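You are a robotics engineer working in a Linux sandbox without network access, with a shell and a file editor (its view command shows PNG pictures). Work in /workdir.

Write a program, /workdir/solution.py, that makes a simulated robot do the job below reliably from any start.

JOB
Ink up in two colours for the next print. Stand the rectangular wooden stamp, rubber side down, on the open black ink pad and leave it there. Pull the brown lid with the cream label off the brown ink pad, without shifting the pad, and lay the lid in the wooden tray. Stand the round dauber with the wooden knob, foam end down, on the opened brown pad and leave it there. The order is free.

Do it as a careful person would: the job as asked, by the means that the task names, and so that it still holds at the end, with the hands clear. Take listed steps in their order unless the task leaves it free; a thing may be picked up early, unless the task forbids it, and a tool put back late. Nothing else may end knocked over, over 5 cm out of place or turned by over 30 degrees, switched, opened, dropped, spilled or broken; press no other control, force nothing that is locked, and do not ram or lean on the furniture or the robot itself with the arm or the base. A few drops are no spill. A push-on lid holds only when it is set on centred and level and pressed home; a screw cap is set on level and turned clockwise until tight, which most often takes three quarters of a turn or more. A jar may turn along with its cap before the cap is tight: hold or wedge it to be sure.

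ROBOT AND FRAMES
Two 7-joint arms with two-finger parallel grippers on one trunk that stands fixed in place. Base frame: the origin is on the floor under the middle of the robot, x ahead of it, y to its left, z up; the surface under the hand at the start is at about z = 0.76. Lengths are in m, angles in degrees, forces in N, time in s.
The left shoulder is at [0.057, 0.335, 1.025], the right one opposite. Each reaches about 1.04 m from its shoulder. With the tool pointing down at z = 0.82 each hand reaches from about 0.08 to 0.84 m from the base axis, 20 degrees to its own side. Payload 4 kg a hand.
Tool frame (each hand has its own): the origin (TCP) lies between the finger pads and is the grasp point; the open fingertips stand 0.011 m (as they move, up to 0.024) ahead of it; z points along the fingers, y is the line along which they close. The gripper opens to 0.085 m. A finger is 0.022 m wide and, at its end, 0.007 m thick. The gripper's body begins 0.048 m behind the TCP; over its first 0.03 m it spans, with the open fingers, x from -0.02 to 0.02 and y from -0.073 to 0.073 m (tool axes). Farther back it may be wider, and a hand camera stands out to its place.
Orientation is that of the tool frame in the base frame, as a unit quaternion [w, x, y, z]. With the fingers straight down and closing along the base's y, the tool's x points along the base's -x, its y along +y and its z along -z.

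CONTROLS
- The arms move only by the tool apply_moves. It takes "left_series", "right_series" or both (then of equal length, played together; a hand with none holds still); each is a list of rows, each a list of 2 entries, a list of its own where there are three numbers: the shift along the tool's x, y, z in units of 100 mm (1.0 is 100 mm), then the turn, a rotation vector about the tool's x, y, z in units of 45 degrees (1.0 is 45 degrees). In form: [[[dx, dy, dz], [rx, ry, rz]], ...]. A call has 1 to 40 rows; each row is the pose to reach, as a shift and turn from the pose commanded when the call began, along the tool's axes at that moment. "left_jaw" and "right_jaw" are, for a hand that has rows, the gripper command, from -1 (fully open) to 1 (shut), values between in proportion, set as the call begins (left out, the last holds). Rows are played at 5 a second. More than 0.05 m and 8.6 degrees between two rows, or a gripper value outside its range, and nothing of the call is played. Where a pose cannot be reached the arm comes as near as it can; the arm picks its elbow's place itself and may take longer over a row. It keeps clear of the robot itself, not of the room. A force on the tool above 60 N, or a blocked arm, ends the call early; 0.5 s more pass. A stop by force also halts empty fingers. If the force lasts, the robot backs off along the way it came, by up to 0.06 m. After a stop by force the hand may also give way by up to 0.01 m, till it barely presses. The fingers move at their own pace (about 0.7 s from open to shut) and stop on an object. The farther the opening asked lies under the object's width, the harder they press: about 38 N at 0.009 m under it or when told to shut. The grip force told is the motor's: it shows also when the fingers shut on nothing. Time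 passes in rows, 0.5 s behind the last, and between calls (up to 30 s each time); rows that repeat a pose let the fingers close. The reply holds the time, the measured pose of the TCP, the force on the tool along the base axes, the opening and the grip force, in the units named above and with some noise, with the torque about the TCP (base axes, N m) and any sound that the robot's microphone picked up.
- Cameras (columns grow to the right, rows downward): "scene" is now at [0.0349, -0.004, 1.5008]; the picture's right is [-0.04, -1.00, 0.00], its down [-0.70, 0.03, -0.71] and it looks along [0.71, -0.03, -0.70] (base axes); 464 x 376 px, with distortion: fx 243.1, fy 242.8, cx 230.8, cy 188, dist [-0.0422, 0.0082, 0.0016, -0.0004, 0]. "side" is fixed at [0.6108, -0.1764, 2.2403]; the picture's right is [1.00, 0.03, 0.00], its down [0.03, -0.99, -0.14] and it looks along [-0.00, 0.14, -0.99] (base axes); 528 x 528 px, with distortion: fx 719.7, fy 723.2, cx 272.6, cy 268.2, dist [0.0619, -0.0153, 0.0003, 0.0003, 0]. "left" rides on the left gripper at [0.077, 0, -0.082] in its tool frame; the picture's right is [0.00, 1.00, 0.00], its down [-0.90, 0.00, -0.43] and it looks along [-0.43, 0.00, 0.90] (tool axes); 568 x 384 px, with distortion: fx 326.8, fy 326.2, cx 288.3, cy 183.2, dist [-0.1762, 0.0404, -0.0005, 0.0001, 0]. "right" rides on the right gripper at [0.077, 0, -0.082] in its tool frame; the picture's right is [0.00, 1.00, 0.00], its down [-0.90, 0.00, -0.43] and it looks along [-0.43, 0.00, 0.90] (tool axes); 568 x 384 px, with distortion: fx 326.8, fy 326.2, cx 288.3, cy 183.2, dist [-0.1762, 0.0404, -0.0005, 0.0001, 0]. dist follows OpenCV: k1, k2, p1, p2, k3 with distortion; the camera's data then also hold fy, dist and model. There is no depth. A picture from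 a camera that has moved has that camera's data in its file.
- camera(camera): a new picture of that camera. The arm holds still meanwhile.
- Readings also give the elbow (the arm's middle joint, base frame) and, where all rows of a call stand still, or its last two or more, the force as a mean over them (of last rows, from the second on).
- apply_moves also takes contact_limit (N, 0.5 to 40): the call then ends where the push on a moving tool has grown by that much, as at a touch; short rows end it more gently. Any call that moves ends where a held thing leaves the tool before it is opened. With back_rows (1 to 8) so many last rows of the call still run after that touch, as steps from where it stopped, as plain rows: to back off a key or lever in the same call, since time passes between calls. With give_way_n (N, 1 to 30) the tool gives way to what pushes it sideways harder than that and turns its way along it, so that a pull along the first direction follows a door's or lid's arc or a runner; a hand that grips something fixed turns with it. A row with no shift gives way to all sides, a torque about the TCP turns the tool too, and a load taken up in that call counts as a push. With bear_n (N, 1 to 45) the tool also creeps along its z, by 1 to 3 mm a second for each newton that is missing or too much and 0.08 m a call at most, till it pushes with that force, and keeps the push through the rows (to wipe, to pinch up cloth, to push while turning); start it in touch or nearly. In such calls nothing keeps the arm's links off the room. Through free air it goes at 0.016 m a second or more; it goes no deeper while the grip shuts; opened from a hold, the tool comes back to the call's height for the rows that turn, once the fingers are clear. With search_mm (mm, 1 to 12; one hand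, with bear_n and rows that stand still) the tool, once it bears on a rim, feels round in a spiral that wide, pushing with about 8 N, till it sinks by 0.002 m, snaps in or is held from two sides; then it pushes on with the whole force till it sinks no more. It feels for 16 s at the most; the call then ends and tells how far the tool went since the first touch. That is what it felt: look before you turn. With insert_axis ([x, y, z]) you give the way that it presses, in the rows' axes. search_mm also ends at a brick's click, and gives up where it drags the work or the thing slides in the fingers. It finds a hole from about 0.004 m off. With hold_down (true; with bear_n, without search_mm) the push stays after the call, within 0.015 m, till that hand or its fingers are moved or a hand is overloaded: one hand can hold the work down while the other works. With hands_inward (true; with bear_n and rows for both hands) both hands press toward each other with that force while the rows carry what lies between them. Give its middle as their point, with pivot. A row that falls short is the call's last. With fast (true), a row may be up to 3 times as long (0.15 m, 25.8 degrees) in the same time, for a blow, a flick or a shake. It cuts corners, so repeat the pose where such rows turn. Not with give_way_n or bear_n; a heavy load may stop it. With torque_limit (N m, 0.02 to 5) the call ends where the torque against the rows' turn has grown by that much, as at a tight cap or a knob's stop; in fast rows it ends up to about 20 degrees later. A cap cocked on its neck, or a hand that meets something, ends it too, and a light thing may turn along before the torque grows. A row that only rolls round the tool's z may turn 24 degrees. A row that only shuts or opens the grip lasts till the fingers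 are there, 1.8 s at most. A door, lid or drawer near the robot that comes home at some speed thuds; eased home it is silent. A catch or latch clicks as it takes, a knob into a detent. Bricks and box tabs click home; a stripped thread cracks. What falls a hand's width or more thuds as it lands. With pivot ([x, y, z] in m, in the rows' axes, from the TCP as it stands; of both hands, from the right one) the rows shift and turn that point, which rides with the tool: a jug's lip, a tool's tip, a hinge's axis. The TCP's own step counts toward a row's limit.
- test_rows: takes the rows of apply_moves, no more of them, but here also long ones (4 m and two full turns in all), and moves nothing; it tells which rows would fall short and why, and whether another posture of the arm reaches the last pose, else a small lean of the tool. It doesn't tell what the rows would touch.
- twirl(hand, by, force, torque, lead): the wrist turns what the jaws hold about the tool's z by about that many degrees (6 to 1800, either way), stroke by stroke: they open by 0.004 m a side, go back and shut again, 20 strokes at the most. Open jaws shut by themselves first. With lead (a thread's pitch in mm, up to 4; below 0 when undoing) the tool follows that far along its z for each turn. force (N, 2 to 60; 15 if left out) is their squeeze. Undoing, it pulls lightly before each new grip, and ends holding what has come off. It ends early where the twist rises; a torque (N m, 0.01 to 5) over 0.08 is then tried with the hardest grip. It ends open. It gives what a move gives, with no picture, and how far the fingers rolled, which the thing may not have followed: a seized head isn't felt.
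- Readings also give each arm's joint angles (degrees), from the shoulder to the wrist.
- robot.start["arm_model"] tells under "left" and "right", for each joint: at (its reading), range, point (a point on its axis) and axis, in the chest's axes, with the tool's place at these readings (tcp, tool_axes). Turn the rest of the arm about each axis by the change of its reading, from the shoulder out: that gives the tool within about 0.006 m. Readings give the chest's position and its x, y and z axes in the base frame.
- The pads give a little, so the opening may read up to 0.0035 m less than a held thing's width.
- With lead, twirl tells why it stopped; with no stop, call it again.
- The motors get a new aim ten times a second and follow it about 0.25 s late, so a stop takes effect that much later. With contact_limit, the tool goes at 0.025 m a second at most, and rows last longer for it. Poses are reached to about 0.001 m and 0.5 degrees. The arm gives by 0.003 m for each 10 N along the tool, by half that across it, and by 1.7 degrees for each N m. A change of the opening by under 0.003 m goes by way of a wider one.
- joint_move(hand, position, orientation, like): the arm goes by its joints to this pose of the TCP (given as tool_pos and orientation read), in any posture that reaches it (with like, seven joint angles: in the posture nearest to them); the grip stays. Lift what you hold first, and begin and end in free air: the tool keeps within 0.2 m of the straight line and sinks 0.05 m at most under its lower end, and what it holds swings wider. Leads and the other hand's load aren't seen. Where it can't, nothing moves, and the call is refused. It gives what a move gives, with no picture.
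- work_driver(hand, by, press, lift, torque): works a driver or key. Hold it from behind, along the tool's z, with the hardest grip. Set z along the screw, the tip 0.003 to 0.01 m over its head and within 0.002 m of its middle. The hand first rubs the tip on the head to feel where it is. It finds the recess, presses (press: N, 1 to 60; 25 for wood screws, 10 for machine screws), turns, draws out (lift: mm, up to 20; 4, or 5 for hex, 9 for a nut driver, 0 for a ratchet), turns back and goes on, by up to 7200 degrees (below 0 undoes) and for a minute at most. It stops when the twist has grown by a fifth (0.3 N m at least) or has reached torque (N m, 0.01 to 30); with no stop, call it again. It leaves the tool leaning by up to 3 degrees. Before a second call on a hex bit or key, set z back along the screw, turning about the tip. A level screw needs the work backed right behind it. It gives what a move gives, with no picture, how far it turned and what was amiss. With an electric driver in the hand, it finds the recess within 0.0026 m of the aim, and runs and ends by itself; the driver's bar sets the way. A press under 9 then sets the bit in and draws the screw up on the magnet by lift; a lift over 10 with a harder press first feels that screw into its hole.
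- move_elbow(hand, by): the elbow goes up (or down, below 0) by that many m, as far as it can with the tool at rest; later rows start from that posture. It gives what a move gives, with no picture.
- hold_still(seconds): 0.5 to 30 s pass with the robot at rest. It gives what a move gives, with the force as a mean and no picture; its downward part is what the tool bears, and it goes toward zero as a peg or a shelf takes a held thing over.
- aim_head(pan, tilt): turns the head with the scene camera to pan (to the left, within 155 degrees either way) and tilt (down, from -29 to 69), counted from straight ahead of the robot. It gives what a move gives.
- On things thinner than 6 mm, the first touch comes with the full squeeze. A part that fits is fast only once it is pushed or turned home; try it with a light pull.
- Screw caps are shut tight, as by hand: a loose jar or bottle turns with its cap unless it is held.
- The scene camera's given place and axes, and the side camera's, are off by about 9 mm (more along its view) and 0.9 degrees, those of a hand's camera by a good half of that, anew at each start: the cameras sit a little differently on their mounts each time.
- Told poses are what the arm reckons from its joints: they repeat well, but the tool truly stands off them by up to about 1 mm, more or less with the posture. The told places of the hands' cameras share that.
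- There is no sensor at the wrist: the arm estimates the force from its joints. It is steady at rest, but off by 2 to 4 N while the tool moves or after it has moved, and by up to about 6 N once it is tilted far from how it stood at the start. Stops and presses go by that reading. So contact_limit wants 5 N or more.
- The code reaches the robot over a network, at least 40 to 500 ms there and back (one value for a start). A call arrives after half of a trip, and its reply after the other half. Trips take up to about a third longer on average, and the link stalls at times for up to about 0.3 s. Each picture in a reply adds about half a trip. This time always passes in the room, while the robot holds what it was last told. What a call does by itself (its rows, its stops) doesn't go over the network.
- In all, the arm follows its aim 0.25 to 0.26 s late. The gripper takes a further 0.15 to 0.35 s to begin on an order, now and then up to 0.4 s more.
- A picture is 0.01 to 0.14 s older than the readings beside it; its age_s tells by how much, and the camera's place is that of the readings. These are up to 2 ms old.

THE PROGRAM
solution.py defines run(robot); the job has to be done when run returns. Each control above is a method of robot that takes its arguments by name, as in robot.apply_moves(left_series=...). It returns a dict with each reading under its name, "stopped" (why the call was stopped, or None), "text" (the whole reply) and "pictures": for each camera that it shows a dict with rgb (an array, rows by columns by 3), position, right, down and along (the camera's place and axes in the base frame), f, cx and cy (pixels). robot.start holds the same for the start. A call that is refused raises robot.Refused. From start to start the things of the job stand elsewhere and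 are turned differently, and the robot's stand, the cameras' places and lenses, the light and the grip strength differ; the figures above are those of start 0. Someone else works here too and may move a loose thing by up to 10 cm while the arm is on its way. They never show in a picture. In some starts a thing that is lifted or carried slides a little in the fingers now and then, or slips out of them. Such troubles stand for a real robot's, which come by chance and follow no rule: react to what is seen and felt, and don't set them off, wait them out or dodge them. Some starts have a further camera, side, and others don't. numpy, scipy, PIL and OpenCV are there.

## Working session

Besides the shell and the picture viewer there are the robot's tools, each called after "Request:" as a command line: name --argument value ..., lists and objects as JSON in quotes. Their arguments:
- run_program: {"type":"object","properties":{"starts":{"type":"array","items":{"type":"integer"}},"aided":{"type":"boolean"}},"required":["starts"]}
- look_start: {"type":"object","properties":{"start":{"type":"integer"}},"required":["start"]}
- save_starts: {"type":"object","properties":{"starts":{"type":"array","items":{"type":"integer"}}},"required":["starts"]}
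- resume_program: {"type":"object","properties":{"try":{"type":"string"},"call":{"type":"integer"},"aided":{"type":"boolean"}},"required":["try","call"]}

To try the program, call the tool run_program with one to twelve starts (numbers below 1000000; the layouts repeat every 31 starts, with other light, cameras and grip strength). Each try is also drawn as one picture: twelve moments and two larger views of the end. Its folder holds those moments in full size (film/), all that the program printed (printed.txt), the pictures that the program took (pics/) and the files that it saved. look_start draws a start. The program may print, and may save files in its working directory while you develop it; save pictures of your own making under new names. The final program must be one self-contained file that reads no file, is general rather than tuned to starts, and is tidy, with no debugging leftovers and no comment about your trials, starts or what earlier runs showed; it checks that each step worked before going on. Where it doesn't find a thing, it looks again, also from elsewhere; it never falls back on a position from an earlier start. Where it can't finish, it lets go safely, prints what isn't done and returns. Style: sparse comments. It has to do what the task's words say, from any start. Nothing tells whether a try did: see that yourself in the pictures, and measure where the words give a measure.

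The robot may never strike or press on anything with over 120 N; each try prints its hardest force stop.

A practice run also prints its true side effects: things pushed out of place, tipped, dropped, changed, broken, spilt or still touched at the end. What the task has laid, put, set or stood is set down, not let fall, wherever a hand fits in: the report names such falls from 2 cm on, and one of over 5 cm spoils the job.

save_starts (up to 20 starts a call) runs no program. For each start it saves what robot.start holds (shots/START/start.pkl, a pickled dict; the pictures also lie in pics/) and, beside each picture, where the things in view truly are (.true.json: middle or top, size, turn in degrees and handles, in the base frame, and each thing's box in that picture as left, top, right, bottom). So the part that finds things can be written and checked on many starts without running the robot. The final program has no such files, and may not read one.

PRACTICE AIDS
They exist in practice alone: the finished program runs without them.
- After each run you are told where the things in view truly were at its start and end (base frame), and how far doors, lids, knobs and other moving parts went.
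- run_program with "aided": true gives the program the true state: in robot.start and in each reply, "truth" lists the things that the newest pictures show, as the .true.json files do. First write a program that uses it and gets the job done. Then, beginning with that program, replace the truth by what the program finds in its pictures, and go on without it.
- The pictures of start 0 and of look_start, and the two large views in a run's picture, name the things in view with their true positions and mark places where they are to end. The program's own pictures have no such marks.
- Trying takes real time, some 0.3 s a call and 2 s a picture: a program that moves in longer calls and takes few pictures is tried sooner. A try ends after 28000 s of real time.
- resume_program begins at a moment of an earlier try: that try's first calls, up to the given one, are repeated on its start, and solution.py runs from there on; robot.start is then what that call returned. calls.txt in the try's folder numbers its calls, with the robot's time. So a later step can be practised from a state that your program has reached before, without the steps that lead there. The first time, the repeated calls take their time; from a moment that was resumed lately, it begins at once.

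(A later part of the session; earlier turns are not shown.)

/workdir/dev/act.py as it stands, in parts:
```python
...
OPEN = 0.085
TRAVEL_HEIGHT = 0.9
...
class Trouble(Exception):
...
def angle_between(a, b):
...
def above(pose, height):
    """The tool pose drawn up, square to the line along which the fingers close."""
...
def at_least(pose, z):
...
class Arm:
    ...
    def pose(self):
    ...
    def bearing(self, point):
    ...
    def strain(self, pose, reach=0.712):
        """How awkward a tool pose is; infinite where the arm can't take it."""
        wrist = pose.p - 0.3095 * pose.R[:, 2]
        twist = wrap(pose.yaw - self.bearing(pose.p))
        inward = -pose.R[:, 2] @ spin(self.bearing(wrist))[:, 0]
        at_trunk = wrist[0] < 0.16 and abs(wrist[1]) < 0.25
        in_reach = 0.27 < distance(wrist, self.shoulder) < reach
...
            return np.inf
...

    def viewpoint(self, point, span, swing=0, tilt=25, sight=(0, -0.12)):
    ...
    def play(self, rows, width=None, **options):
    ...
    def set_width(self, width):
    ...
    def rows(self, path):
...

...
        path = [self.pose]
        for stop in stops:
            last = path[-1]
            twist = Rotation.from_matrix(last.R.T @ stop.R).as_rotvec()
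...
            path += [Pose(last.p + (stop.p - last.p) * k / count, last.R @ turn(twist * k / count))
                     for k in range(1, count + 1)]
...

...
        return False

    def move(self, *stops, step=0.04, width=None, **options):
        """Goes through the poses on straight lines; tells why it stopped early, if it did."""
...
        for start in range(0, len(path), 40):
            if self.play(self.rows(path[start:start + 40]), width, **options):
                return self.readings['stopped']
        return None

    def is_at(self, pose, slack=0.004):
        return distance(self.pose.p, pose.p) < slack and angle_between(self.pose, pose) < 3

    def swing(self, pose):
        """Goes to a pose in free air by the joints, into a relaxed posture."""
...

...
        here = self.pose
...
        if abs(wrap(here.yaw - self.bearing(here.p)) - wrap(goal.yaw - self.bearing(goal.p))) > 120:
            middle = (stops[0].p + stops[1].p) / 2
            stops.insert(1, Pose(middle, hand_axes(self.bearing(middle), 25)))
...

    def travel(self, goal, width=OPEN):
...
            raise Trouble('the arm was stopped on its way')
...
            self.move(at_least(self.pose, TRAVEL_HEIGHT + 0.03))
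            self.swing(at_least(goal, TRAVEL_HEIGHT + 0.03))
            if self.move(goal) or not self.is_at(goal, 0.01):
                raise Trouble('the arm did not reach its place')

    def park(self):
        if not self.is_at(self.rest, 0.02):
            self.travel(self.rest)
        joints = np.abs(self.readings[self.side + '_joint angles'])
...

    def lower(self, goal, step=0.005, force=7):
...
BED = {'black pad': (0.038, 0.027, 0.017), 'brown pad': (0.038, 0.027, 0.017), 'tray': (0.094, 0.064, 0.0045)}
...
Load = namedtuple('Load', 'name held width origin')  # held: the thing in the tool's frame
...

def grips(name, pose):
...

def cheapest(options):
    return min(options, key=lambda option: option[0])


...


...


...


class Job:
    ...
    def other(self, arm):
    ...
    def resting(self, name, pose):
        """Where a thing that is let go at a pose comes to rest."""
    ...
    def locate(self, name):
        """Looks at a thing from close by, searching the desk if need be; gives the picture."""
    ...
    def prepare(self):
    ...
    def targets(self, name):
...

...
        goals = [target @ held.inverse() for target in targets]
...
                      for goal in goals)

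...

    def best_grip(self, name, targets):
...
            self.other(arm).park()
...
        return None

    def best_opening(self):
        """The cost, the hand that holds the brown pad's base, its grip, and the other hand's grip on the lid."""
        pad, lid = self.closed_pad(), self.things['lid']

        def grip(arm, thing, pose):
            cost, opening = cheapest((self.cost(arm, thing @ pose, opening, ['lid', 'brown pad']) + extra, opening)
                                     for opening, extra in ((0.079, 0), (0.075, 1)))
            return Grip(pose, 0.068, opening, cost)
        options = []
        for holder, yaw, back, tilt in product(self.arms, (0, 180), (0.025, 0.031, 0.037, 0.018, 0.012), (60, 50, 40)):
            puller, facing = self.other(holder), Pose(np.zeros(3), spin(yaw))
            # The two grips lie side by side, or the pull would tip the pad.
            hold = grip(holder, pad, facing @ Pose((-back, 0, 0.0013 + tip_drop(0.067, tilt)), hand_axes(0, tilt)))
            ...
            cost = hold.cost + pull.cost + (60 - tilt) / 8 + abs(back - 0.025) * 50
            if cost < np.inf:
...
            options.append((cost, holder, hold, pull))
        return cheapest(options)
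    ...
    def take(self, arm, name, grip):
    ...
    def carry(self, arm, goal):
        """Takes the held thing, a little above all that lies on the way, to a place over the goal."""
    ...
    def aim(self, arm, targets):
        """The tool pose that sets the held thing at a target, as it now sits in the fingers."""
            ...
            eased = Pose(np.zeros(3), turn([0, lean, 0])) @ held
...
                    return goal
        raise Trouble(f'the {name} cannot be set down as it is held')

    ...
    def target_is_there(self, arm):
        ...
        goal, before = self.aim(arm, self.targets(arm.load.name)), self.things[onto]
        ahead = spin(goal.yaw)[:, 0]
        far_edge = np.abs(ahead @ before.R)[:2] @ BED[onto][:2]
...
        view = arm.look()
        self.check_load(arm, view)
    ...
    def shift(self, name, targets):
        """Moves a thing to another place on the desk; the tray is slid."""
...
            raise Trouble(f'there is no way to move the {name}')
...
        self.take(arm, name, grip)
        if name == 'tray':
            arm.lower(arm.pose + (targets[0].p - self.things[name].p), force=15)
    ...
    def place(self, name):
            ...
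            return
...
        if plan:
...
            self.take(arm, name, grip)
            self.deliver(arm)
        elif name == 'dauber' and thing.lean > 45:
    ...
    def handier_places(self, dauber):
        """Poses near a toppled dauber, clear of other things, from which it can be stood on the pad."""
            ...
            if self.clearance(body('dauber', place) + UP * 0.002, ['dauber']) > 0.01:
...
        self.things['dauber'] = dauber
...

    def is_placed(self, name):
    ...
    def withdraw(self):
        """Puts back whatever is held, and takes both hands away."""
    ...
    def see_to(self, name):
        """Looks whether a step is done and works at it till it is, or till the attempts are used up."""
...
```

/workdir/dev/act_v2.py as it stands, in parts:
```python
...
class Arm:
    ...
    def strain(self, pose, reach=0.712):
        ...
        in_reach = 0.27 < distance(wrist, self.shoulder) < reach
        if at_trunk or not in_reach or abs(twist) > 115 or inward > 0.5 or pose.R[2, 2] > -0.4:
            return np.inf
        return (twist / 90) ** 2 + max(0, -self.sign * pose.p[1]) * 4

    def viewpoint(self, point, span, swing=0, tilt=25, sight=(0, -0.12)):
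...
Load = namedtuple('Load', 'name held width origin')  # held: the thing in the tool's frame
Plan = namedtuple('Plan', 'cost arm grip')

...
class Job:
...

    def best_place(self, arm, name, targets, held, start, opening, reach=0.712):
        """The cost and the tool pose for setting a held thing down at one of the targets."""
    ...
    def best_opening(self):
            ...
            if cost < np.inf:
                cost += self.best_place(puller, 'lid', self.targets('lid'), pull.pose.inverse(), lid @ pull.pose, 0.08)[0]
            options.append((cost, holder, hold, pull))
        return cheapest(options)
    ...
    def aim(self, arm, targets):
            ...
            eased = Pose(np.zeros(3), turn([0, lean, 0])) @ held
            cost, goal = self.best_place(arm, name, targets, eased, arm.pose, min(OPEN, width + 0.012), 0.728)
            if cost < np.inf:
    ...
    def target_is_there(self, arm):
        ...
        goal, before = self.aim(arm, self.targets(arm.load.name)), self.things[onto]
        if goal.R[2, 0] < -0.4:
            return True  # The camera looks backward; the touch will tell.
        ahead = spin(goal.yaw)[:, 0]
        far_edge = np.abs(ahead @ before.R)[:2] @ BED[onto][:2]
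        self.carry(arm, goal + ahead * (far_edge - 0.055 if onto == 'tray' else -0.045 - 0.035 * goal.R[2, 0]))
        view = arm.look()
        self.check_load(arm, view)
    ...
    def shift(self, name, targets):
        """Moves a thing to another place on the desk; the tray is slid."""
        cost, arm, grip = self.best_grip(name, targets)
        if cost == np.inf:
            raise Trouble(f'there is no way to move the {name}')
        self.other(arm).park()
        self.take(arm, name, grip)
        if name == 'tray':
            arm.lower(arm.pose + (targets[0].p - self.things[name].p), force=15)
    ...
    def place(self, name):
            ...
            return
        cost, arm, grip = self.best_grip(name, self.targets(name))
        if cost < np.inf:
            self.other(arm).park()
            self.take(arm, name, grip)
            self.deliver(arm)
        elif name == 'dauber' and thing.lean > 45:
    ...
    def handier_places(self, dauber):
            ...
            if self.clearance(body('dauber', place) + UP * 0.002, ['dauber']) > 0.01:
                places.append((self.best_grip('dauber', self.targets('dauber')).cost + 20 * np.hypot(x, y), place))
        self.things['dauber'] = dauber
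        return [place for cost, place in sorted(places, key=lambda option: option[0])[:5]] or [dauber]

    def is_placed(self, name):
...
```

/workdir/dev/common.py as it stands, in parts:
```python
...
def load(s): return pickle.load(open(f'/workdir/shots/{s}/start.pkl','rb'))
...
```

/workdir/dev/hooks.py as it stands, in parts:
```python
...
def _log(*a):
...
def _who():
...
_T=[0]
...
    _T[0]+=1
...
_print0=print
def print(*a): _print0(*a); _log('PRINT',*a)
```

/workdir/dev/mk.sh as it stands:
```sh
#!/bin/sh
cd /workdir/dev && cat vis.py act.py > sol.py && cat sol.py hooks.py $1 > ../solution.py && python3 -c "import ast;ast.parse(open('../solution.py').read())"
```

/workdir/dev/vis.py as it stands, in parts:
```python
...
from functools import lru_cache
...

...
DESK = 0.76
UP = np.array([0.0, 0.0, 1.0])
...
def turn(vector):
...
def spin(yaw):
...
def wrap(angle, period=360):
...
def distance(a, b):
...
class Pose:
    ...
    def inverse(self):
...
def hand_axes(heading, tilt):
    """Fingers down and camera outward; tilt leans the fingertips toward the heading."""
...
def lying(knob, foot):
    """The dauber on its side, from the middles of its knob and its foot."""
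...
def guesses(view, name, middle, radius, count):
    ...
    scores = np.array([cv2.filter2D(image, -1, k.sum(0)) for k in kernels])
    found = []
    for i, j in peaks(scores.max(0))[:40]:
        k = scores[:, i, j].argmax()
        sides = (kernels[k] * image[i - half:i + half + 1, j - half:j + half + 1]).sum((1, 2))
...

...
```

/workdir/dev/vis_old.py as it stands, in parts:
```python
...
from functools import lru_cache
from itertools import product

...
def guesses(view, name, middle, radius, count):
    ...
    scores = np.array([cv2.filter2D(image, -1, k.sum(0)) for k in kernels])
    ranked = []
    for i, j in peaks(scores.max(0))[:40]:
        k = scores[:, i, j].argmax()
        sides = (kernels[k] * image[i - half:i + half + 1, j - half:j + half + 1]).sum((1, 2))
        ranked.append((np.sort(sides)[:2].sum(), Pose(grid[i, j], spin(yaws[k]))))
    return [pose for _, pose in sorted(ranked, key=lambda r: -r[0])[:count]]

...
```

```bash
cd /workdir/dev; cp act.py act_v2.py; python3 - <<'E'
s=open('act.py').read()

# ---- Arm: path building, route, reach test
old=s[s.index("    def move(self, *stops"):s.index("    def is_at(self")]
new='''    def path(self, stops, step, twist_step):
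        path = [self.pose]
        for stop in stops:
            last = path[-1]
            twist = Rotation.from_matrix(last.R.T @ stop.R).as_rotvec()
            count = int(max(distance(last.p, stop.p) / step, angle_between(last, stop) / twist_step)) + 1
            path += [Pose(last.p + (stop.p - last.p) * k / count, last.R @ turn(twist * k / count))
                     for k in range(1, count + 1)]
        return path[1:]

    def reaches(self, *stops):
        """Asks whether the arm can go through the poses on straight lines."""
        with suppress(self.robot.Refused):
            reply = self.robot.test_rows(**{self.side + '_series': self.rows(self.path(stops, 0.15, 25))})
            return 'fall short' not in reply['text']
        return False

    def move(self, *stops, step=0.04, width=None, **options):
        """Goes through the poses on straight lines; tells why it stopped early, if it did."""
        path = self.path(stops + stops[-1:], step, 7)
        for start in range(0, len(path), 40):
            if self.play(self.rows(path[start:start + 40]), width, **options):
                return self.readings['stopped']
        return None

'''
s=s.replace(old,new)
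old=s[s.index("    def travel(self"):s.index("    def park(self")]
new='''    def route(self, goal):
        """Stops on the way over everything on the desk to a pose."""
        here = self.pose
        stops = [at_least(here, TRAVEL_HEIGHT), at_least(goal, TRAVEL_HEIGHT), goal]
        if abs(wrap(here.yaw - self.bearing(here.p)) - wrap(goal.yaw - self.bearing(goal.p))) > 120:
            middle = (stops[0].p + stops[1].p) / 2
            stops.insert(1, Pose(middle, hand_axes(self.bearing(middle), 25)))
        return stops

    def travel(self, goal, width=OPEN):
        if self.move(*self.route(goal), width=width):
            raise Trouble('the arm was stopped on its way')
        if not self.is_at(goal):
            self.move(at_least(self.pose, TRAVEL_HEIGHT + 0.03))
            self.swing(at_least(goal, TRAVEL_HEIGHT + 0.03))
            if self.move(goal) or not self.is_at(goal, 0.01):
                raise Trouble('the arm did not reach its place')

'''
s=s.replace(old,new)
s=s.replace("""        if not self.is_at(self.rest, 0.02):
            self.travel(self.rest)
""","""        if not self.is_at(self.rest, 0.02):
            self.travel(self.rest)
        joints = np.abs(self.readings[self.side + '_joint angles'])
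        if joints[2] > 100 or joints[4] > 100 or joints[6] > 120:
            self.swing(self.rest)
""")
s=s.replace("""        if at_trunk or not in_reach or abs(twist) > 115 or inward > 0.5 or pose.R[2, 2] > -0.4:
            return np.inf
        return (twist / 90) ** 2 + max(0, -self.sign * pose.p[1]) * 4
""","""        if at_trunk or not in_reach or abs(twist) > 160 or inward > 0.7 or pose.R[2, 2] > -0.4:
            return np.inf
        return (twist / 90) ** 2 + max(0, -self.sign * pose.p[1]) * 4 + max(0, inward - 0.25) * 8
""")

# ---- planning
old=s[s.index("    def best_place(self"):s.index("    def best_opening(self")]
new='''    def placements(self, arm, name, targets, held, start, opening, reach=0.712):
        """Costs and tool poses for setting a held thing down at one of the targets, the cheapest first."""
        goals = [target @ held.inverse() for target in targets]
        return ranked((self.cost(arm, goal, opening, [name], reach) + (angle_between(start, goal) / 120) ** 4, goal)
                      for goal in goals)

    def plans(self, name, targets):
        """Ways to take a thing to one of the targets, the cheapest first."""
        thing, waiting = self.things[name], []
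        picks = ranked((grip.cost + self.cost(arm, thing @ grip.pose, grip.opening, [name]), arm, grip)
                       for arm in self.arms for grip in grips(name, thing))
        for cost, arm, grip in picks:
            while waiting and waiting[0].cost <= cost:
                yield waiting.pop(0)
            places = self.placements(arm, name, targets, grip.pose.inverse(), thing @ grip.pose, grip.opening)
            waiting = ranked(waiting + [Plan(cost + more, arm, grip, goal) for more, goal in places[:12:2]])
        yield from waiting

    def best_grip(self, name, targets):
        """The hand and the grip of the cheapest plan that the arm says it can follow, if there is one."""
        for _, arm, grip, goal in islice(self.plans(name, targets), 60):
            pick = self.things[name] @ grip.pose
            self.other(arm).park()
            if arm.reaches(*arm.route(above(pick, 0.055)), pick, *hop(pick, goal)):
                return arm, grip
        return None

'''
s=s.replace(old,new)
s=s.replace("Plan = namedtuple('Plan', 'cost arm grip')","Plan = namedtuple('Plan', 'cost arm grip goal')")
s=s.replace('''def cheapest(options):
    return min(options, key=lambda option: option[0])
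''','''def cheapest(options):
    return min(options, key=lambda option: option[0])


def ranked(options):
    return sorted((option for option in options if option[0] < np.inf), key=lambda option: option[0])


def least_cost(options):
    return next(iter(options), [np.inf])[0]


def hop(start, goal):
    """Roughly the way that a held thing is carried."""
    return at_least(start, goal.p[2] + 0.02), goal + UP * 0.02, goal
''')
s=s.replace("""                cost += self.best_place(puller, 'lid', self.targets('lid'), pull.pose.inverse(), lid @ pull.pose, 0.08)[0]
""","""                held, start = pull.pose.inverse(), lid @ pull.pose
                cost += least_cost(self.placements(puller, 'lid', self.targets('lid'), held, start, 0.08))
""")
old=s[s.index("            cost, goal = self.best_place(arm, name, targets, eased"):s.index("        raise Trouble(f'the {name} cannot be set down as it is held')")]
new='''            for _, goal in self.placements(arm, name, targets, eased, arm.pose, min(OPEN, width + 0.012), 0.728):
                if arm.reaches(*hop(arm.pose, goal)):
                    return goal
'''
s=s.replace(old,new)
s=s.replace("""        if goal.R[2, 0] < -0.4:
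            return True  # The camera looks backward; the touch will tell.
        ahead = spin(goal.yaw)[:, 0]
        far_edge = np.abs(ahead @ before.R)[:2] @ BED[onto][:2]
        self.carry(arm, goal + ahead * (far_edge - 0.055 if onto == 'tray' else -0.045 - 0.035 * goal.R[2, 0]))
""","""        ahead = spin(goal.yaw)[:, 0]
        far_edge = np.abs(ahead @ before.R)[:2] @ BED[onto][:2]
        lookout = goal + ahead * (far_edge - 0.055 if onto == 'tray' else -0.045 - 0.035 * goal.R[2, 0])
        if goal.R[2, 0] < -0.4 or not arm.reaches(*hop(arm.pose, lookout), goal):
            return True  # It can't be seen with this grip; the touch will tell.
        self.carry(arm, lookout)
""")
s=s.replace("""        cost, arm, grip = self.best_grip(name, targets)
        if cost == np.inf:
            raise Trouble(f'there is no way to move the {name}')
        self.other(arm).park()
        self.take(arm, name, grip)
""","""        plan = self.best_grip(name, targets)
        if plan is None:
            raise Trouble(f'there is no way to move the {name}')
        arm, grip = plan
        self.take(arm, name, grip)
""")
s=s.replace("""        cost, arm, grip = self.best_grip(name, self.targets(name))
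        if cost < np.inf:
            self.other(arm).park()
            self.take(arm, name, grip)
""","""        plan = self.best_grip(name, self.targets(name))
        if plan:
            arm, grip = plan
            self.take(arm, name, grip)
""")
s=s.replace("""                places.append((self.best_grip('dauber', self.targets('dauber')).cost + 20 * np.hypot(x, y), place))
        self.things['dauber'] = dauber
        return [place for cost, place in sorted(places, key=lambda option: option[0])[:5]] or [dauber]
""","""                places.append((least_cost(self.plans('dauber', self.targets('dauber'))) + 20 * np.hypot(x, y), place))
        self.things['dauber'] = dauber
        return [place for _, place in ranked(places)[:8]]
""")
open('act.py','w').write(s)
v=open('vis.py').read()
v=v.replace('from itertools import product','from itertools import islice, product')
v=v.replace('''    ranked = []
''','''    found = []
''').replace('        ranked.append((np.sort(sides)','        found.append((np.sort(sides)').replace('sorted(ranked, key=lambda r: -r[0])','sorted(found, key=lambda f: -f[0])')
open('vis.py','w').write(v)
h=open('hooks.py').read()
if 'TEST' not in h:
    h=h.replace("_print0=print","_T=[0]\ndef _rc(s,o,*a):\n    _T[0]+=1\n    if not o: _log('TEST',s.side,o,_who())\n_wrap(Arm,'reaches',_rc)\n_print0=print")
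open('hooks.py','w').write(h)
E
grep -n "best_place\|def guesses" act.py vis.py; sed -n '/def peaks/,/return \[pose for/p' vis.py | grep -n found
cat > x7.py <<'E'

def run(robot):
    job=Job(robot); L,R=job.arms
    for arm in job.arms:
        arm.move(at_least(arm.pose, TRAVEL_HEIGHT + 0.05)); arm.swing(arm.rest)
    names={'sepia ink pad':'brown pad','black ink pad':'black pad','tray for finished cards':'tray'}
    for t in robot.start['truth']:
        if t['name'] in names: job.things[names[t['name']]]=Pose((*t['centre'][:2],t['foot_top_z'][0]),spin(t['yaw']))
    for xy in [(0.41,-0.02),(0.42,-0.27),(0.55,-0.15),(0.62,-0.32),(0.66,-0.08),(0.76,-0.26)]:
        out=[]
        for d in range(0,360,40):
            c=np.array([*xy,DESK]); half=spin(d)[:,0]*0.03
            job.things['dauber']=job.resting('dauber',lying(c+half,c-half)); _T[0]=0; t0=time.process_time()
            p=job.best_grip('dauber',job.targets('dauber'))
            if p:
                pick=job.things['dauber']@p[1].pose
                out.append(f"{d}:{p[0].side[0]}{np.degrees(np.arcsin(pick.R[2,0])):.0f}{'s' if p[1].cost else ''}/{_T[0]}")
            else:
                n=_T[0]; p=job.best_grip('dauber',job.handier_places(job.things['dauber']))
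                out.append(f"{d}:{'RE' if p else 'NONE'}/{n},{_T[0]},{time.process_time()-t0:.0f}s")
        print(xy,' '.join(out))
E
./mk.sh x7.py
python3 - <<'E'
import glob,re,json
import numpy as np
for d in sorted(glob.glob('/workdir/runs/01[5-8]_*')):
    n=d.split('start')[1]
    f=glob.glob(f'/workdir/shots/{n}/pics/*scene.true.json')
    if not f: print(d[-11:],'no truth'); continue
    T={t['name']:t['centre'] for t in json.load(open(f[0]))['things']}
    out=[]
    for nm,tn in (('stamp','wooden stamp'),('dauber','ink dauber'),('tray','tray for finished cards')):
        m=re.search(r'SPOT \d+ %s True \[([^]]*)\].*(confirm|target_is_there)'%nm,open(d+'/log.txt').read())
        if m and tn in T: out.append(f"{nm} {np.linalg.norm(np.array(eval(m[1]))[:2]-T[tn][:2])*1000:.0f}")
    print(d.split('/')[-1],*out)
E
```

```text
vis.py:420:def guesses(view, name, middle, radius, count):
3:        found = np.argwhere((score == ndimage.maximum_filter(score, 9)) & (score > max(0, 0.2 * score.max())))
4:        return sorted(map(tuple, found), key=lambda at: -score[at])
11:    found = []
15:        found.append((np.sort(sides)[:2].sum(), Pose(grid[i, j], spin(yaws[k]))))
16:    return [pose for _, pose in sorted(found, key=lambda f: -f[0])[:count]]
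015_start11 stamp 1 dauber 1 tray 0
015_start12 stamp 0 dauber 2 tray 7
015_start24 stamp 1 dauber 1 tray 1
015_start8 stamp 1 dauber 2 tray 2
016_start4 dauber 1 tray 1
017_start13 stamp 1 dauber 1 tray 1
017_start14 stamp 1 tray 1
017_start15 stamp 3 dauber 2 tray 7
017_start16 stamp 1 dauber 0 tray 5
017_start17 stamp 1 dauber 1 tray 1
017_start18 stamp 2 dauber 0 tray 2
017_start19 stamp 1 dauber 2 tray 7
017_start20 stamp 1 dauber 2 tray 1
018_start14 stamp 1 dauber 1 tray 1
018_start16 stamp 2 dauber 1 tray 1
018_start17 stamp 0 dauber 1 tray 3
018_start21 stamp 3 dauber 1 tray 1
018_start22 stamp 1 dauber 1 tray 1
018_start23 stamp 0 dauber 0 tray 1
018_start25 stamp 0 dauber 3 tray 1
018_start26 stamp 0 dauber 1 tray 2
```

Request:
run_program --starts '[4]' --aided true

```text
start 4: the program ran to its end; ended at 34 s after 58 calls; force stops 0; side effects: none; picture: runs/022_start4/film.png
truly, at the start (base frame, m): wooden stamp middle [0.765, 0.183, 0.776], turned -90.0 degrees; black ink pad middle [0.809, -0.009, 0.771], turned -74.0 degrees; sepia ink pad middle [0.54, 0.0, 0.768], turned 0.0 degrees; tray for finished cards middle [0.495, 0.215, 0.772], turned -25.0 degrees; ink dauber middle [0.473, -0.197, 0.795], turned 10.0 degrees; ink pad lid middle [0.54, 0.0, 0.775], turned 0.0 degrees; pink ledger card middle [0.766, 0.183, 0.763], turned -82.0 degrees; square acrylic block middle [0.702, -0.022, 0.77], turned -77.0 degrees; long lettering stamp middle [0.702, -0.022, 0.764], turned 103.0 degrees; scrap paper sheet middle [0.806, 0.222, 0.763], its own corners [[0.672, 0.369, 0.763], [0.715, 0.046, 0.763], [0.939, 0.076, 0.763], [0.896, 0.399, 0.763]], 100% lying open; ink pad lid middle [0.764, -0.128, 0.766], turned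 -4.0 degrees; white tag middle [0.69, -0.46, 0.76], turned -96.0 degrees
truly, at the end (base frame, m): wooden stamp middle [0.765, 0.183, 0.776], turned -90.0 degrees; black ink pad middle [0.809, -0.009, 0.771], turned -74.0 degrees; sepia ink pad middle [0.54, 0.0, 0.768], turned 0.0 degrees; tray for finished cards middle [0.495, 0.215, 0.772], turned -25.0 degrees; ink dauber middle [0.473, -0.197, 0.795], turned 10.0 degrees; white tag middle [0.69, -0.46, 0.76], turned -96.0 degrees; heat tool cord middle [0.612, -0.646, 0.765]; kraft backing card middle [0.685, -0.6, 0.76], turned -86.0 degrees; heat tool switch middle [0.81, -0.471, 0.82], slid to 0.0 (shut 0.0, open 0.012); heat tool middle [0.81, -0.458, 0.788], turned -90.0 degrees
truly, parts that move: heat tool switch slides from 0 (shut) to 12 (open) mm: 0 at the start, 0 to 0 on the way, 0 at the end
(0.41, -0.02) 0:r-30/1 40:l-30/1 80:l60/1 120:r-30/1 160:l40/1 200:l40/1 240:l-30/1 280:r60/1 320:r-30/1
(0.42, -0.27) 0:r-30/1 40:r-30/1 80:r-30/1 120:r-30/1 160:l50/1 200:l-30/1 240:r60/1 280:r-30/1 320:r-30/1
(0.55, -0.15) 0:r-30/1 40:r-30/1 80:r-30/1 120:r-30/1 160:r60/1 200:r40/1 240:r60/1 280:r-30/1 320:r-30/1
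(0.62, -0.32) 0:RE/0,1,2s 40:r40s/1 80:r-30/1 120:r60/1 160:r60/1 200:r60/1 240:r60/1 280:r-30/1 320:r40s/1
(0.66, -0.08) 0:RE/0,1,3s 40:RE/0,1,2s 80:l60/1 120:r-30/1 160:r60/1 200:r60/1 240:r60/1 280:r60/1 320:r40s/1
(0.76, -0.26) 0:RE/0,1,2s 40:RE/0,1,2s 80:l60s/1 120:r60/1 160:r60/1 200:r60/1 240:r60/1 280:r60s/1 320:RE/0,1,2s
```

```bash
cd /workdir/dev; cat > x3.py <<'E'

CASES=[((0.6,-0.25),0),((0.55,-0.3),90),((0.5,-0.3),200),((0.7,-0.3),180),((0.55,-0.16),300),((0.72,-0.28),260),((0.45,-0.2),130),((0.62,-0.15),20)]
def run(robot):
    job=Job(robot); L,R=job.arms
    job.prepare(); job.see_to('lid')
    def tr(*n): return [(x['centre'],x['tilt']) for x in robot.camera(camera='scene')['truth'] if x['name'] in n]
    for xy,d in CASES:
        try:
            job.locate('dauber')
            target=Pose((*xy,DESK)); tg=[target@Pose((0,0,0),spin(y)) for y in range(0,360,30)]
            arm,grip=job.best_grip('dauber',tg); job.take(arm,'dauber',grip)
            g=job.aim(arm,tg); job.carry(arm,g)
            lean=Pose(g.p+UP*0.003,turn(spin(d+90)[:,0]*np.radians(36))@g.R)
            arm.move(lean+UP*0.02); arm.move(lean,step=0.01); arm.set_width(0.07); arm.load=None
            job.things['dauber']=target
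        except (Trouble,robot.Refused,TypeError) as e:
            print('X',e)
        job.withdraw()
        print('CASE',xy,d,tr('ink dauber'))
        job.attempts['dauber']=2; job.see_to('dauber')
        print(' ->','dauber' in job.done,job.attempts['dauber']-2,tr('ink dauber','sepia ink pad'))
E
./mk.sh x3.py
```

```text
(no output)
```

Request:
run_program --starts '[4,26]' --aided true

```text
start 4: the program ran to its end; ended at 1341 s after 846 calls; force stops 0; side effects: none; picture: runs/023_start4/film.png
truly, at the start (base frame, m): wooden stamp middle [0.765, 0.183, 0.776], turned -90.0 degrees; black ink pad middle [0.809, -0.009, 0.771], turned -74.0 degrees; sepia ink pad middle [0.54, 0.0, 0.768], turned 0.0 degrees; tray for finished cards middle [0.495, 0.215, 0.772], turned -25.0 degrees; ink dauber middle [0.473, -0.197, 0.795], turned 10.0 degrees; ink pad lid middle [0.54, 0.0, 0.775], turned 0.0 degrees; pink ledger card middle [0.766, 0.183, 0.763], turned -82.0 degrees; square acrylic block middle [0.702, -0.022, 0.77], turned -77.0 degrees; long lettering stamp middle [0.702, -0.022, 0.764], turned 103.0 degrees; scrap paper sheet middle [0.806, 0.222, 0.763], its own corners [[0.672, 0.369, 0.763], [0.715, 0.046, 0.763], [0.939, 0.076, 0.763], [0.896, 0.399, 0.763]], 100% lying open; ink pad lid middle [0.764, -0.128, 0.766], turned -4.0 degrees; white tag middle [0.69, -0.46, 0.76], turned -96.0 degrees
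truly, at the end (base frame, m): wooden stamp middle [0.765, 0.183, 0.776], turned -90.0 degrees; black ink pad middle [0.809, -0.009, 0.771], turned -74.0 degrees; sepia ink pad middle [0.538, 0.0, 0.768], turned -1.0 degrees; tray for finished cards middle [0.495, 0.215, 0.772], turned -25.0 degrees; ink dauber middle [0.54, -0.002, 0.812], turned 86.0 degrees; square acrylic block middle [0.702, -0.022, 0.77], turned -77.0 degrees; long lettering stamp middle [0.702, -0.022, 0.764], turned 103.0 degrees; ink pad lid middle [0.493, 0.214, 0.771], turned -25.0 degrees; ink pad lid middle [0.764, -0.128, 0.766], turned -4.0 degrees; pink ledger card middle [0.766, 0.183, 0.763], turned -82.0 degrees; small monogram stamp middle [0.878, -0.049, 0.764], turned -106.0 degrees; grey pear stamp middle [0.89, -0.095, 0.765], turned -90.0 degrees; scrap paper sheet middle [0.806, 0.222, 0.763], its own corners [[0.672, 0.369, 0.763], [0.715, 0.046, 0.763], [0.939, 0.076, 0.763], [0.896, 0.399, 0.763]], 100% lying open
truly, parts that move: heat tool switch slides from 0 (shut) to 12 (open) mm: 0 at the start, 0 to 0 on the way, 0 at the end
CASE (0.6, -0.25) 0 [([0.617, -0.251, 0.775], 95)]
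dauber: the dauber slipped out of the fingers
dauber: the dauber slipped out of the fingers
dauber: the dauber slipped out of the fingers
 -> True 5 [([0.54, 0.001, 0.768], 0), ([0.541, 0.0, 0.812], 0)]
X the dauber slipped out of the fingers
CASE (0.55, -0.3) 90 [([0.548, -0.2, 0.795], 0)]
dauber: the dauber slipped out of the fingers
 -> True 2 [([0.54, 0.0, 0.768], 0), ([0.54, 0.0, 0.812], 0)]
CASE (0.5, -0.3) 200 [([0.484, -0.306, 0.775], 95)]
dauber: the dauber slipped out of the fingers
 -> True 2 [([0.539, 0.0, 0.768], 0), ([0.543, 0.003, 0.812], 0)]
CASE (0.7, -0.3) 180 [([0.681, -0.295, 0.775], 95)]
 -> True 1 [([0.539, 0.001, 0.768], 0), ([0.542, -0.002, 0.812], 0)]
CASE (0.55, -0.16) 300 [([0.535, -0.13, 0.795], 0)]
 -> True 1 [([0.539, 0.0, 0.768], 0), ([0.541, -0.001, 0.812], 0)]
CASE (0.72, -0.28) 260 [([0.728, -0.247, 0.795], 0)]
 -> True 1 [([0.539, 0.0, 0.768], 0), ([0.538, 0.002, 0.812], 0)]
CASE (0.45, -0.2) 130 [([0.419, -0.214, 0.775], 95)]
 -> True 1 [([0.538, 0.0, 0.768], 0), ([0.542, -0.004, 0.812], 0)]
X the dauber slipped out of the fingers
CASE (0.62, -0.15) 20 [([0.62, -0.107, 0.775], 95)]
dauber: the brown pad is not where it was
dauber: the brown pad is not where it was
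 -> True 3 [([0.538, 0.0, 0.768], 0), ([0.54, -0.002, 0.812], 0)]

start 26: the program ran to its end; ended at 3424 s after 1508 calls; force stops 0; side effects: dauber tipped; dauber on the floor; picture: runs/023_start26/film.png
truly, at the start (base frame, m): wooden stamp middle [0.815, 0.183, 0.776], turned -90.0 degrees; black ink pad middle [0.859, -0.009, 0.771], turned -74.0 degrees; sepia ink pad middle [0.59, 0.0, 0.768], turned 0.0 degrees; tray for finished cards middle [0.488, 0.324, 0.772], turned -92.0 degrees; ink dauber middle [0.809, -0.3, 0.795], turned 148.0 degrees; white tag middle [0.74, -0.46, 0.76], turned -96.0 degrees; ink pad lid middle [0.59, 0.0, 0.775], turned 0.0 degrees; heat tool switch middle [0.86, -0.471, 0.82], slid to 0.0 (shut 0.0, open 0.012); ink pad lid middle [0.814, -0.128, 0.766], turned -4.0 degrees; heat tool middle [0.86, -0.458, 0.788], turned -90.0 degrees; kraft backing card middle [0.735, -0.6, 0.76], turned -86.0 degrees; heat tool cord middle [0.662, -0.646, 0.765]; square acrylic block middle [0.752, -0.022, 0.77], turned -77.0 degrees; long lettering stamp middle [0.752, -0.022, 0.764], turned 103.0 degrees; pink ledger card middle [0.816, 0.183, 0.763], turned -82.0 degrees; long acrylic block middle [0.92, -0.25, 0.765], turned -6.0 degrees
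truly, at the end (base frame, m): wooden stamp middle [0.815, 0.183, 0.776], turned -90.0 degrees; black ink pad middle [0.859, -0.009, 0.771], turned -74.0 degrees; sepia ink pad middle [0.588, 0.002, 0.768], turned 0.0 degrees; tray for finished cards middle [0.488, 0.324, 0.772], turned -92.0 degrees; ink dauber middle [-0.097, -0.463, 0.015], turned -150.0 degrees; ink pad lid middle [0.488, 0.324, 0.771], turned -2.0 degrees; white tag middle [0.74, -0.46, 0.76], turned -96.0 degrees; heat tool cord middle [0.662, -0.646, 0.765]; kraft backing card middle [0.735, -0.6, 0.76], turned -86.0 degrees; heat tool switch middle [0.86, -0.471, 0.82], slid to 0.0 (shut 0.0, open 0.012); heat tool middle [0.86, -0.458, 0.788], turned -90.0 degrees
truly, parts that move: heat tool switch slides from 0 (shut) to 12 (open) mm: 0 at the start, 0 to 0 on the way, 0 at the end
CASE (0.6, -0.25) 0 [([0.613, -0.26, 0.775], 95)]
dauber: the brown pad is not where it was
dauber: the brown pad is not where it was
dauber: the dauber slipped out of the fingers
 -> True 4 [([0.591, 0.002, 0.768], 0), ([0.596, 0.0, 0.812], 0)]
CASE (0.55, -0.3) 90 [([0.549, -0.332, 0.795], 0)]
dauber: the dauber slipped out of the fingers
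 -> True 2 [([0.591, 0.002, 0.768], 0), ([0.59, 0.002, 0.812], 0)]
X the dauber slipped out of the fingers
CASE (0.5, -0.3) 200 [([0.554, -0.106, 0.795], 0)]
dauber: the dauber slipped out of the fingers
 -> True 2 [([0.589, 0.002, 0.768], 0), ([0.592, -0.002, 0.812], 0)]
CASE (0.7, -0.3) 180 [([0.685, -0.298, 0.775], 95)]
dauber: the dauber slipped out of the fingers
 -> True 2 [([0.589, 0.002, 0.768], 0), ([0.6, -0.001, 0.812], 0)]
CASE (0.55, -0.16) 300 [([0.552, -0.178, 0.775], 95)]
dauber: the dauber slipped out of the fingers
dauber: the brown pad is not where it was
dauber: the brown pad is not where it was
dauber: the brown pad is not where it was
dauber: the brown pad is not where it was
dauber: the dauber slipped out of the fingers
 -> False 6 [([0.589, 0.002, 0.768], 0), ([0.548, -0.198, 0.775], 95)]
CASE (0.72, -0.28) 260 [([0.726, -0.248, 0.795], 0)]
dauber: the dauber slipped out of the fingers
 -> True 2 [([0.588, 0.002, 0.768], 0), ([0.588, 0.002, 0.812], 0)]
CASE (0.45, -0.2) 130 [([-0.097, -0.463, 0.015], 95)]
dauber: the dauber was not found
dauber: the dauber was not found
dauber: the dauber was not found
dauber: the dauber was not found
dauber: the dauber was not found
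dauber: the dauber was not found
dauber: the dauber was not found
 -> False 7 [([0.588, 0.002, 0.768], 0), ([-0.097, -0.463, 0.015], 95)]
X the dauber was not found
CASE (0.62, -0.15) 20 [([-0.097, -0.463, 0.015], 95)]
dauber: the dauber was not found
dauber: the dauber was not found
dauber: the dauber was not found
dauber: the dauber was not found
dauber: the dauber was not found
dauber: the dauber was not found
dauber: the dauber was not found
 -> False 7 [([0.588, 0.002, 0.768], 0), ([-0.097, -0.463, 0.015], 95)]
```

```bash
cd /workdir/dev; cat > slips.py <<'E'
import glob,re,sys
import numpy as np
for d in sorted(glob.glob('/workdir/runs/%s_*'%sys.argv[1])):
    L=open(d+'/log.txt').read().split('\n'); prev=None; ev=[]; g=''; n=0
    for i,l in enumerate(L):
        if l.startswith('GRIP dauber'): g='ly' if '0.0674' in l or '0.072' in l and 'l1' in l and '[-0.0' in l else 'up'; g='up' if re.search(r'\[-?0.0, -?0.0,',l) else 'ly'; n+=1
        m=re.match(r'LOAD (\d+) (\w+) (\w+) \[([^]]*)\].* l(\S+) ',l)
        if m:
            p=np.array(eval(m[4]))
            first=i+1<len(L) and L[i+1].startswith('GRIP')
            if not first and prev is not None and np.linalg.norm(p-prev)>0.006: ev.append(f'{m[2]} {g} slid {np.round((p-prev)*1000).astype(int).tolist()} l{m[5]}')
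            prev=p
        if 'slipped out' in l:
            k=max(j for j in range(i) if L[j].startswith('  ')); mm=re.search(r'(\w+<\w+).* t(\d+) \[([^]]*)\] y\S+ t(\S+) .*(w\S+ g\S+)',L[k])
            nxt=next((x for x in L[i:] if x.startswith('SPOT') and ' True' in x),'')
            nn=re.search(r'\[([^]]*)\] y\S+ (l\S+)',nxt); row=re.search(r'in row (\d+)',L[k])
            ev.append(f"OUT {l.split()[1]} {g} {mm[1][:12]} t{mm[2]} row{row and row[1]} at {np.round(eval(mm[3]),3).tolist()} tilt{mm[4]} {mm[5]} -> {np.round(eval(nn[1]),3).tolist()} {nn[2]}")
    if ev: print(d.split('/')[-1],n,'dauber grips'); print('   '+'\n   '.join(ev))
E
python3 slips.py 023; grep -h -E "SPOT .* brown pad False" ../runs/023_start*/log.txt | cut -c1-150 | head -30
```

```text
023_start26 25 dauber grips
   dauber ly slid [12, 1, 20] l14.6
   OUT dauber: ly carry<set_do t459 row1 at [0.572, -0.009, 0.862] tilt48 w0.0 g21.1 -> [0.596, 0.0, 0.777] l0.0
   OUT dauber: up carry<target t540 row15 at [0.55, -0.022, 0.857] tilt1 w0.0 g21.2 -> [0.555, -0.09, 0.76] l0.0
   OUT X up carry<run t626 row12 at [0.531, -0.197, 0.859] tilt2 w0.0 g21.6 -> [0.556, -0.105, 0.76] l0.0
   OUT dauber: up carry<target t662 row5 at [0.549, -0.021, 0.858] tilt2 w0.0 g22.0 -> [0.557, -0.082, 0.76] l0.0
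   OUT dauber: ly carry<set_do t921 rowNone at [0.599, -0.008, 0.866] tilt32 w0.012 g1.7 -> [0.853, -0.314, 0.777] l94.0
   OUT dauber: ly carry<target t1145 row7 at [0.564, -0.204, 0.856] tilt30 w0.0 g19.6 -> [0.544, -0.156, 0.777] l94.0
   OUT dauber: ly carry<target t1428 row7 at [0.556, -0.201, 0.855] tilt30 w0.0 g21.5 -> [0.522, -0.183, 0.777] l94.0
   OUT dauber: up carry<target t1513 row1 at [0.726, -0.246, 0.858] tilt0 w0.0 g20.0 -> [0.728, -0.256, 0.76] l0.0
023_start4 24 dauber grips
   dauber ly slid [12, 0, 33] l64.0
   OUT dauber: ly carry<set_do t219 row1 at [0.635, -0.272, 0.856] tilt1 w0.0 g27.4 -> [0.626, -0.271, 0.777] l94.0
   OUT dauber: ly carry<set_do t252 row1 at [0.668, -0.232, 0.824] tilt0 w0.0 g29.6 -> [0.633, -0.262, 0.777] l94.0
   OUT dauber: ly carry<set_do t280 row1 at [0.677, -0.225, 0.824] tilt0 w0.0 g20.8 -> [0.639, -0.256, 0.777] l94.0
   OUT X up carry<run t389 row14 at [0.547, -0.271, 0.858] tilt3 w0.0 g28.7 -> [0.548, -0.2, 0.76] l0.0
   OUT dauber: up carry<target t414 row10 at [0.504, -0.046, 0.858] tilt3 w0.0 g30.1 -> [0.525, -0.131, 0.76] l0.0
   OUT dauber: ly carry<set_do t560 row9 at [0.5, -0.169, 0.866] tilt34 w0.0 g30.3 -> [0.47, -0.182, 0.777] l94.0
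   OUT X up carry<run t1121 row9 at [0.614, -0.144, 0.858] tilt3 w0.0 g30.3 -> [0.597, -0.087, 0.777] l94.0
SPOT 37 brown pad False [0.5915, 0.0023, 0.76] y-0.4 l0.0 [0.43, 0.2, 0.2] target_is_there<deliver<place
SPOT 38 brown pad False [0.5915, 0.0023, 0.76] y-0.4 l0.0 [0.0, 0.0, 0.0, 0.0, 0.0, 0.0] target_is_there<deliver<place
SPOT 43 brown pad False [0.5912, 0.0023, 0.76] y-0.4 l0.0 [0.33, 0.0] target_is_there<deliver<place
SPOT 44 brown pad False [0.5912, 0.0023, 0.76] y-0.4 l0.0 [0.0, 0.0, 0.0, 0.0, 0.0, 0.0] target_is_there<deliver<place
SPOT 49 brown pad False [0.5913, 0.0024, 0.76] y-0.4 l0.0 [0.37, 0.17] target_is_there<deliver<place
SPOT 142 brown pad False [0.5893, 0.0027, 0.76] y-0.3 l0.0 [0.43, 0.26, 0.2] target_is_there<deliver<place
SPOT 143 brown pad False [0.5893, 0.0027, 0.76] y-0.3 l0.0 [0.0, 0.0, 0.0, 0.0, 0.13, 0.0] target_is_there<deliver<place
SPOT 148 brown pad False [0.5893, 0.0027, 0.76] y-0.2 l0.0 [0.43, 0.26, 0.45, 0.26] target_is_there<deliver<place
SPOT 149 brown pad False [0.5893, 0.0027, 0.76] y-0.2 l0.0 [0.0, 0.0, 0.0, 0.0, 0.0, 0.0] target_is_there<deliver<place
SPOT 156 brown pad False [0.5894, 0.0027, 0.76] y-0.2 l0.0 [0.36, 0.0, 0.34] target_is_there<deliver<place
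SPOT 157 brown pad False [0.5894, 0.0027, 0.76] y-0.2 l0.0 [0.0, 0.0, 0.0, 0.0, 0.0, 0.0] target_is_there<deliver<place
SPOT 162 brown pad False [0.5894, 0.0025, 0.76] y-0.2 l0.0 [0.38, 0.0, 0.38] target_is_there<deliver<place
SPOT 163 brown pad False [0.5894, 0.0025, 0.76] y-0.2 l0.0 [0.0, 0.0, 0.0, 0.0, 0.0, 0.0] target_is_there<deliver<place
SPOT 183 brown pad False [0.5372, -0.0008, 0.76] y-0.2 l0.0 [0.4, 0.38, 0.0, 0.2, 0.26, 0.23] target_is_there<deliver<place
SPOT 184 brown pad False [0.5372, -0.0008, 0.76] y-0.2 l0.0 [0.0, 0.45] target_is_there<deliver<place
SPOT 189 brown pad False [0.5371, -0.0008, 0.76] y-0.2 l0.0 [0.43, 0.2, 0.2, 0.2, 0.15] target_is_there<deliver<place
SPOT 190 brown pad False [0.5371, -0.0008, 0.76] y-0.2 l0.0 [0.0, 0.49] target_is_there<deliver<place
```

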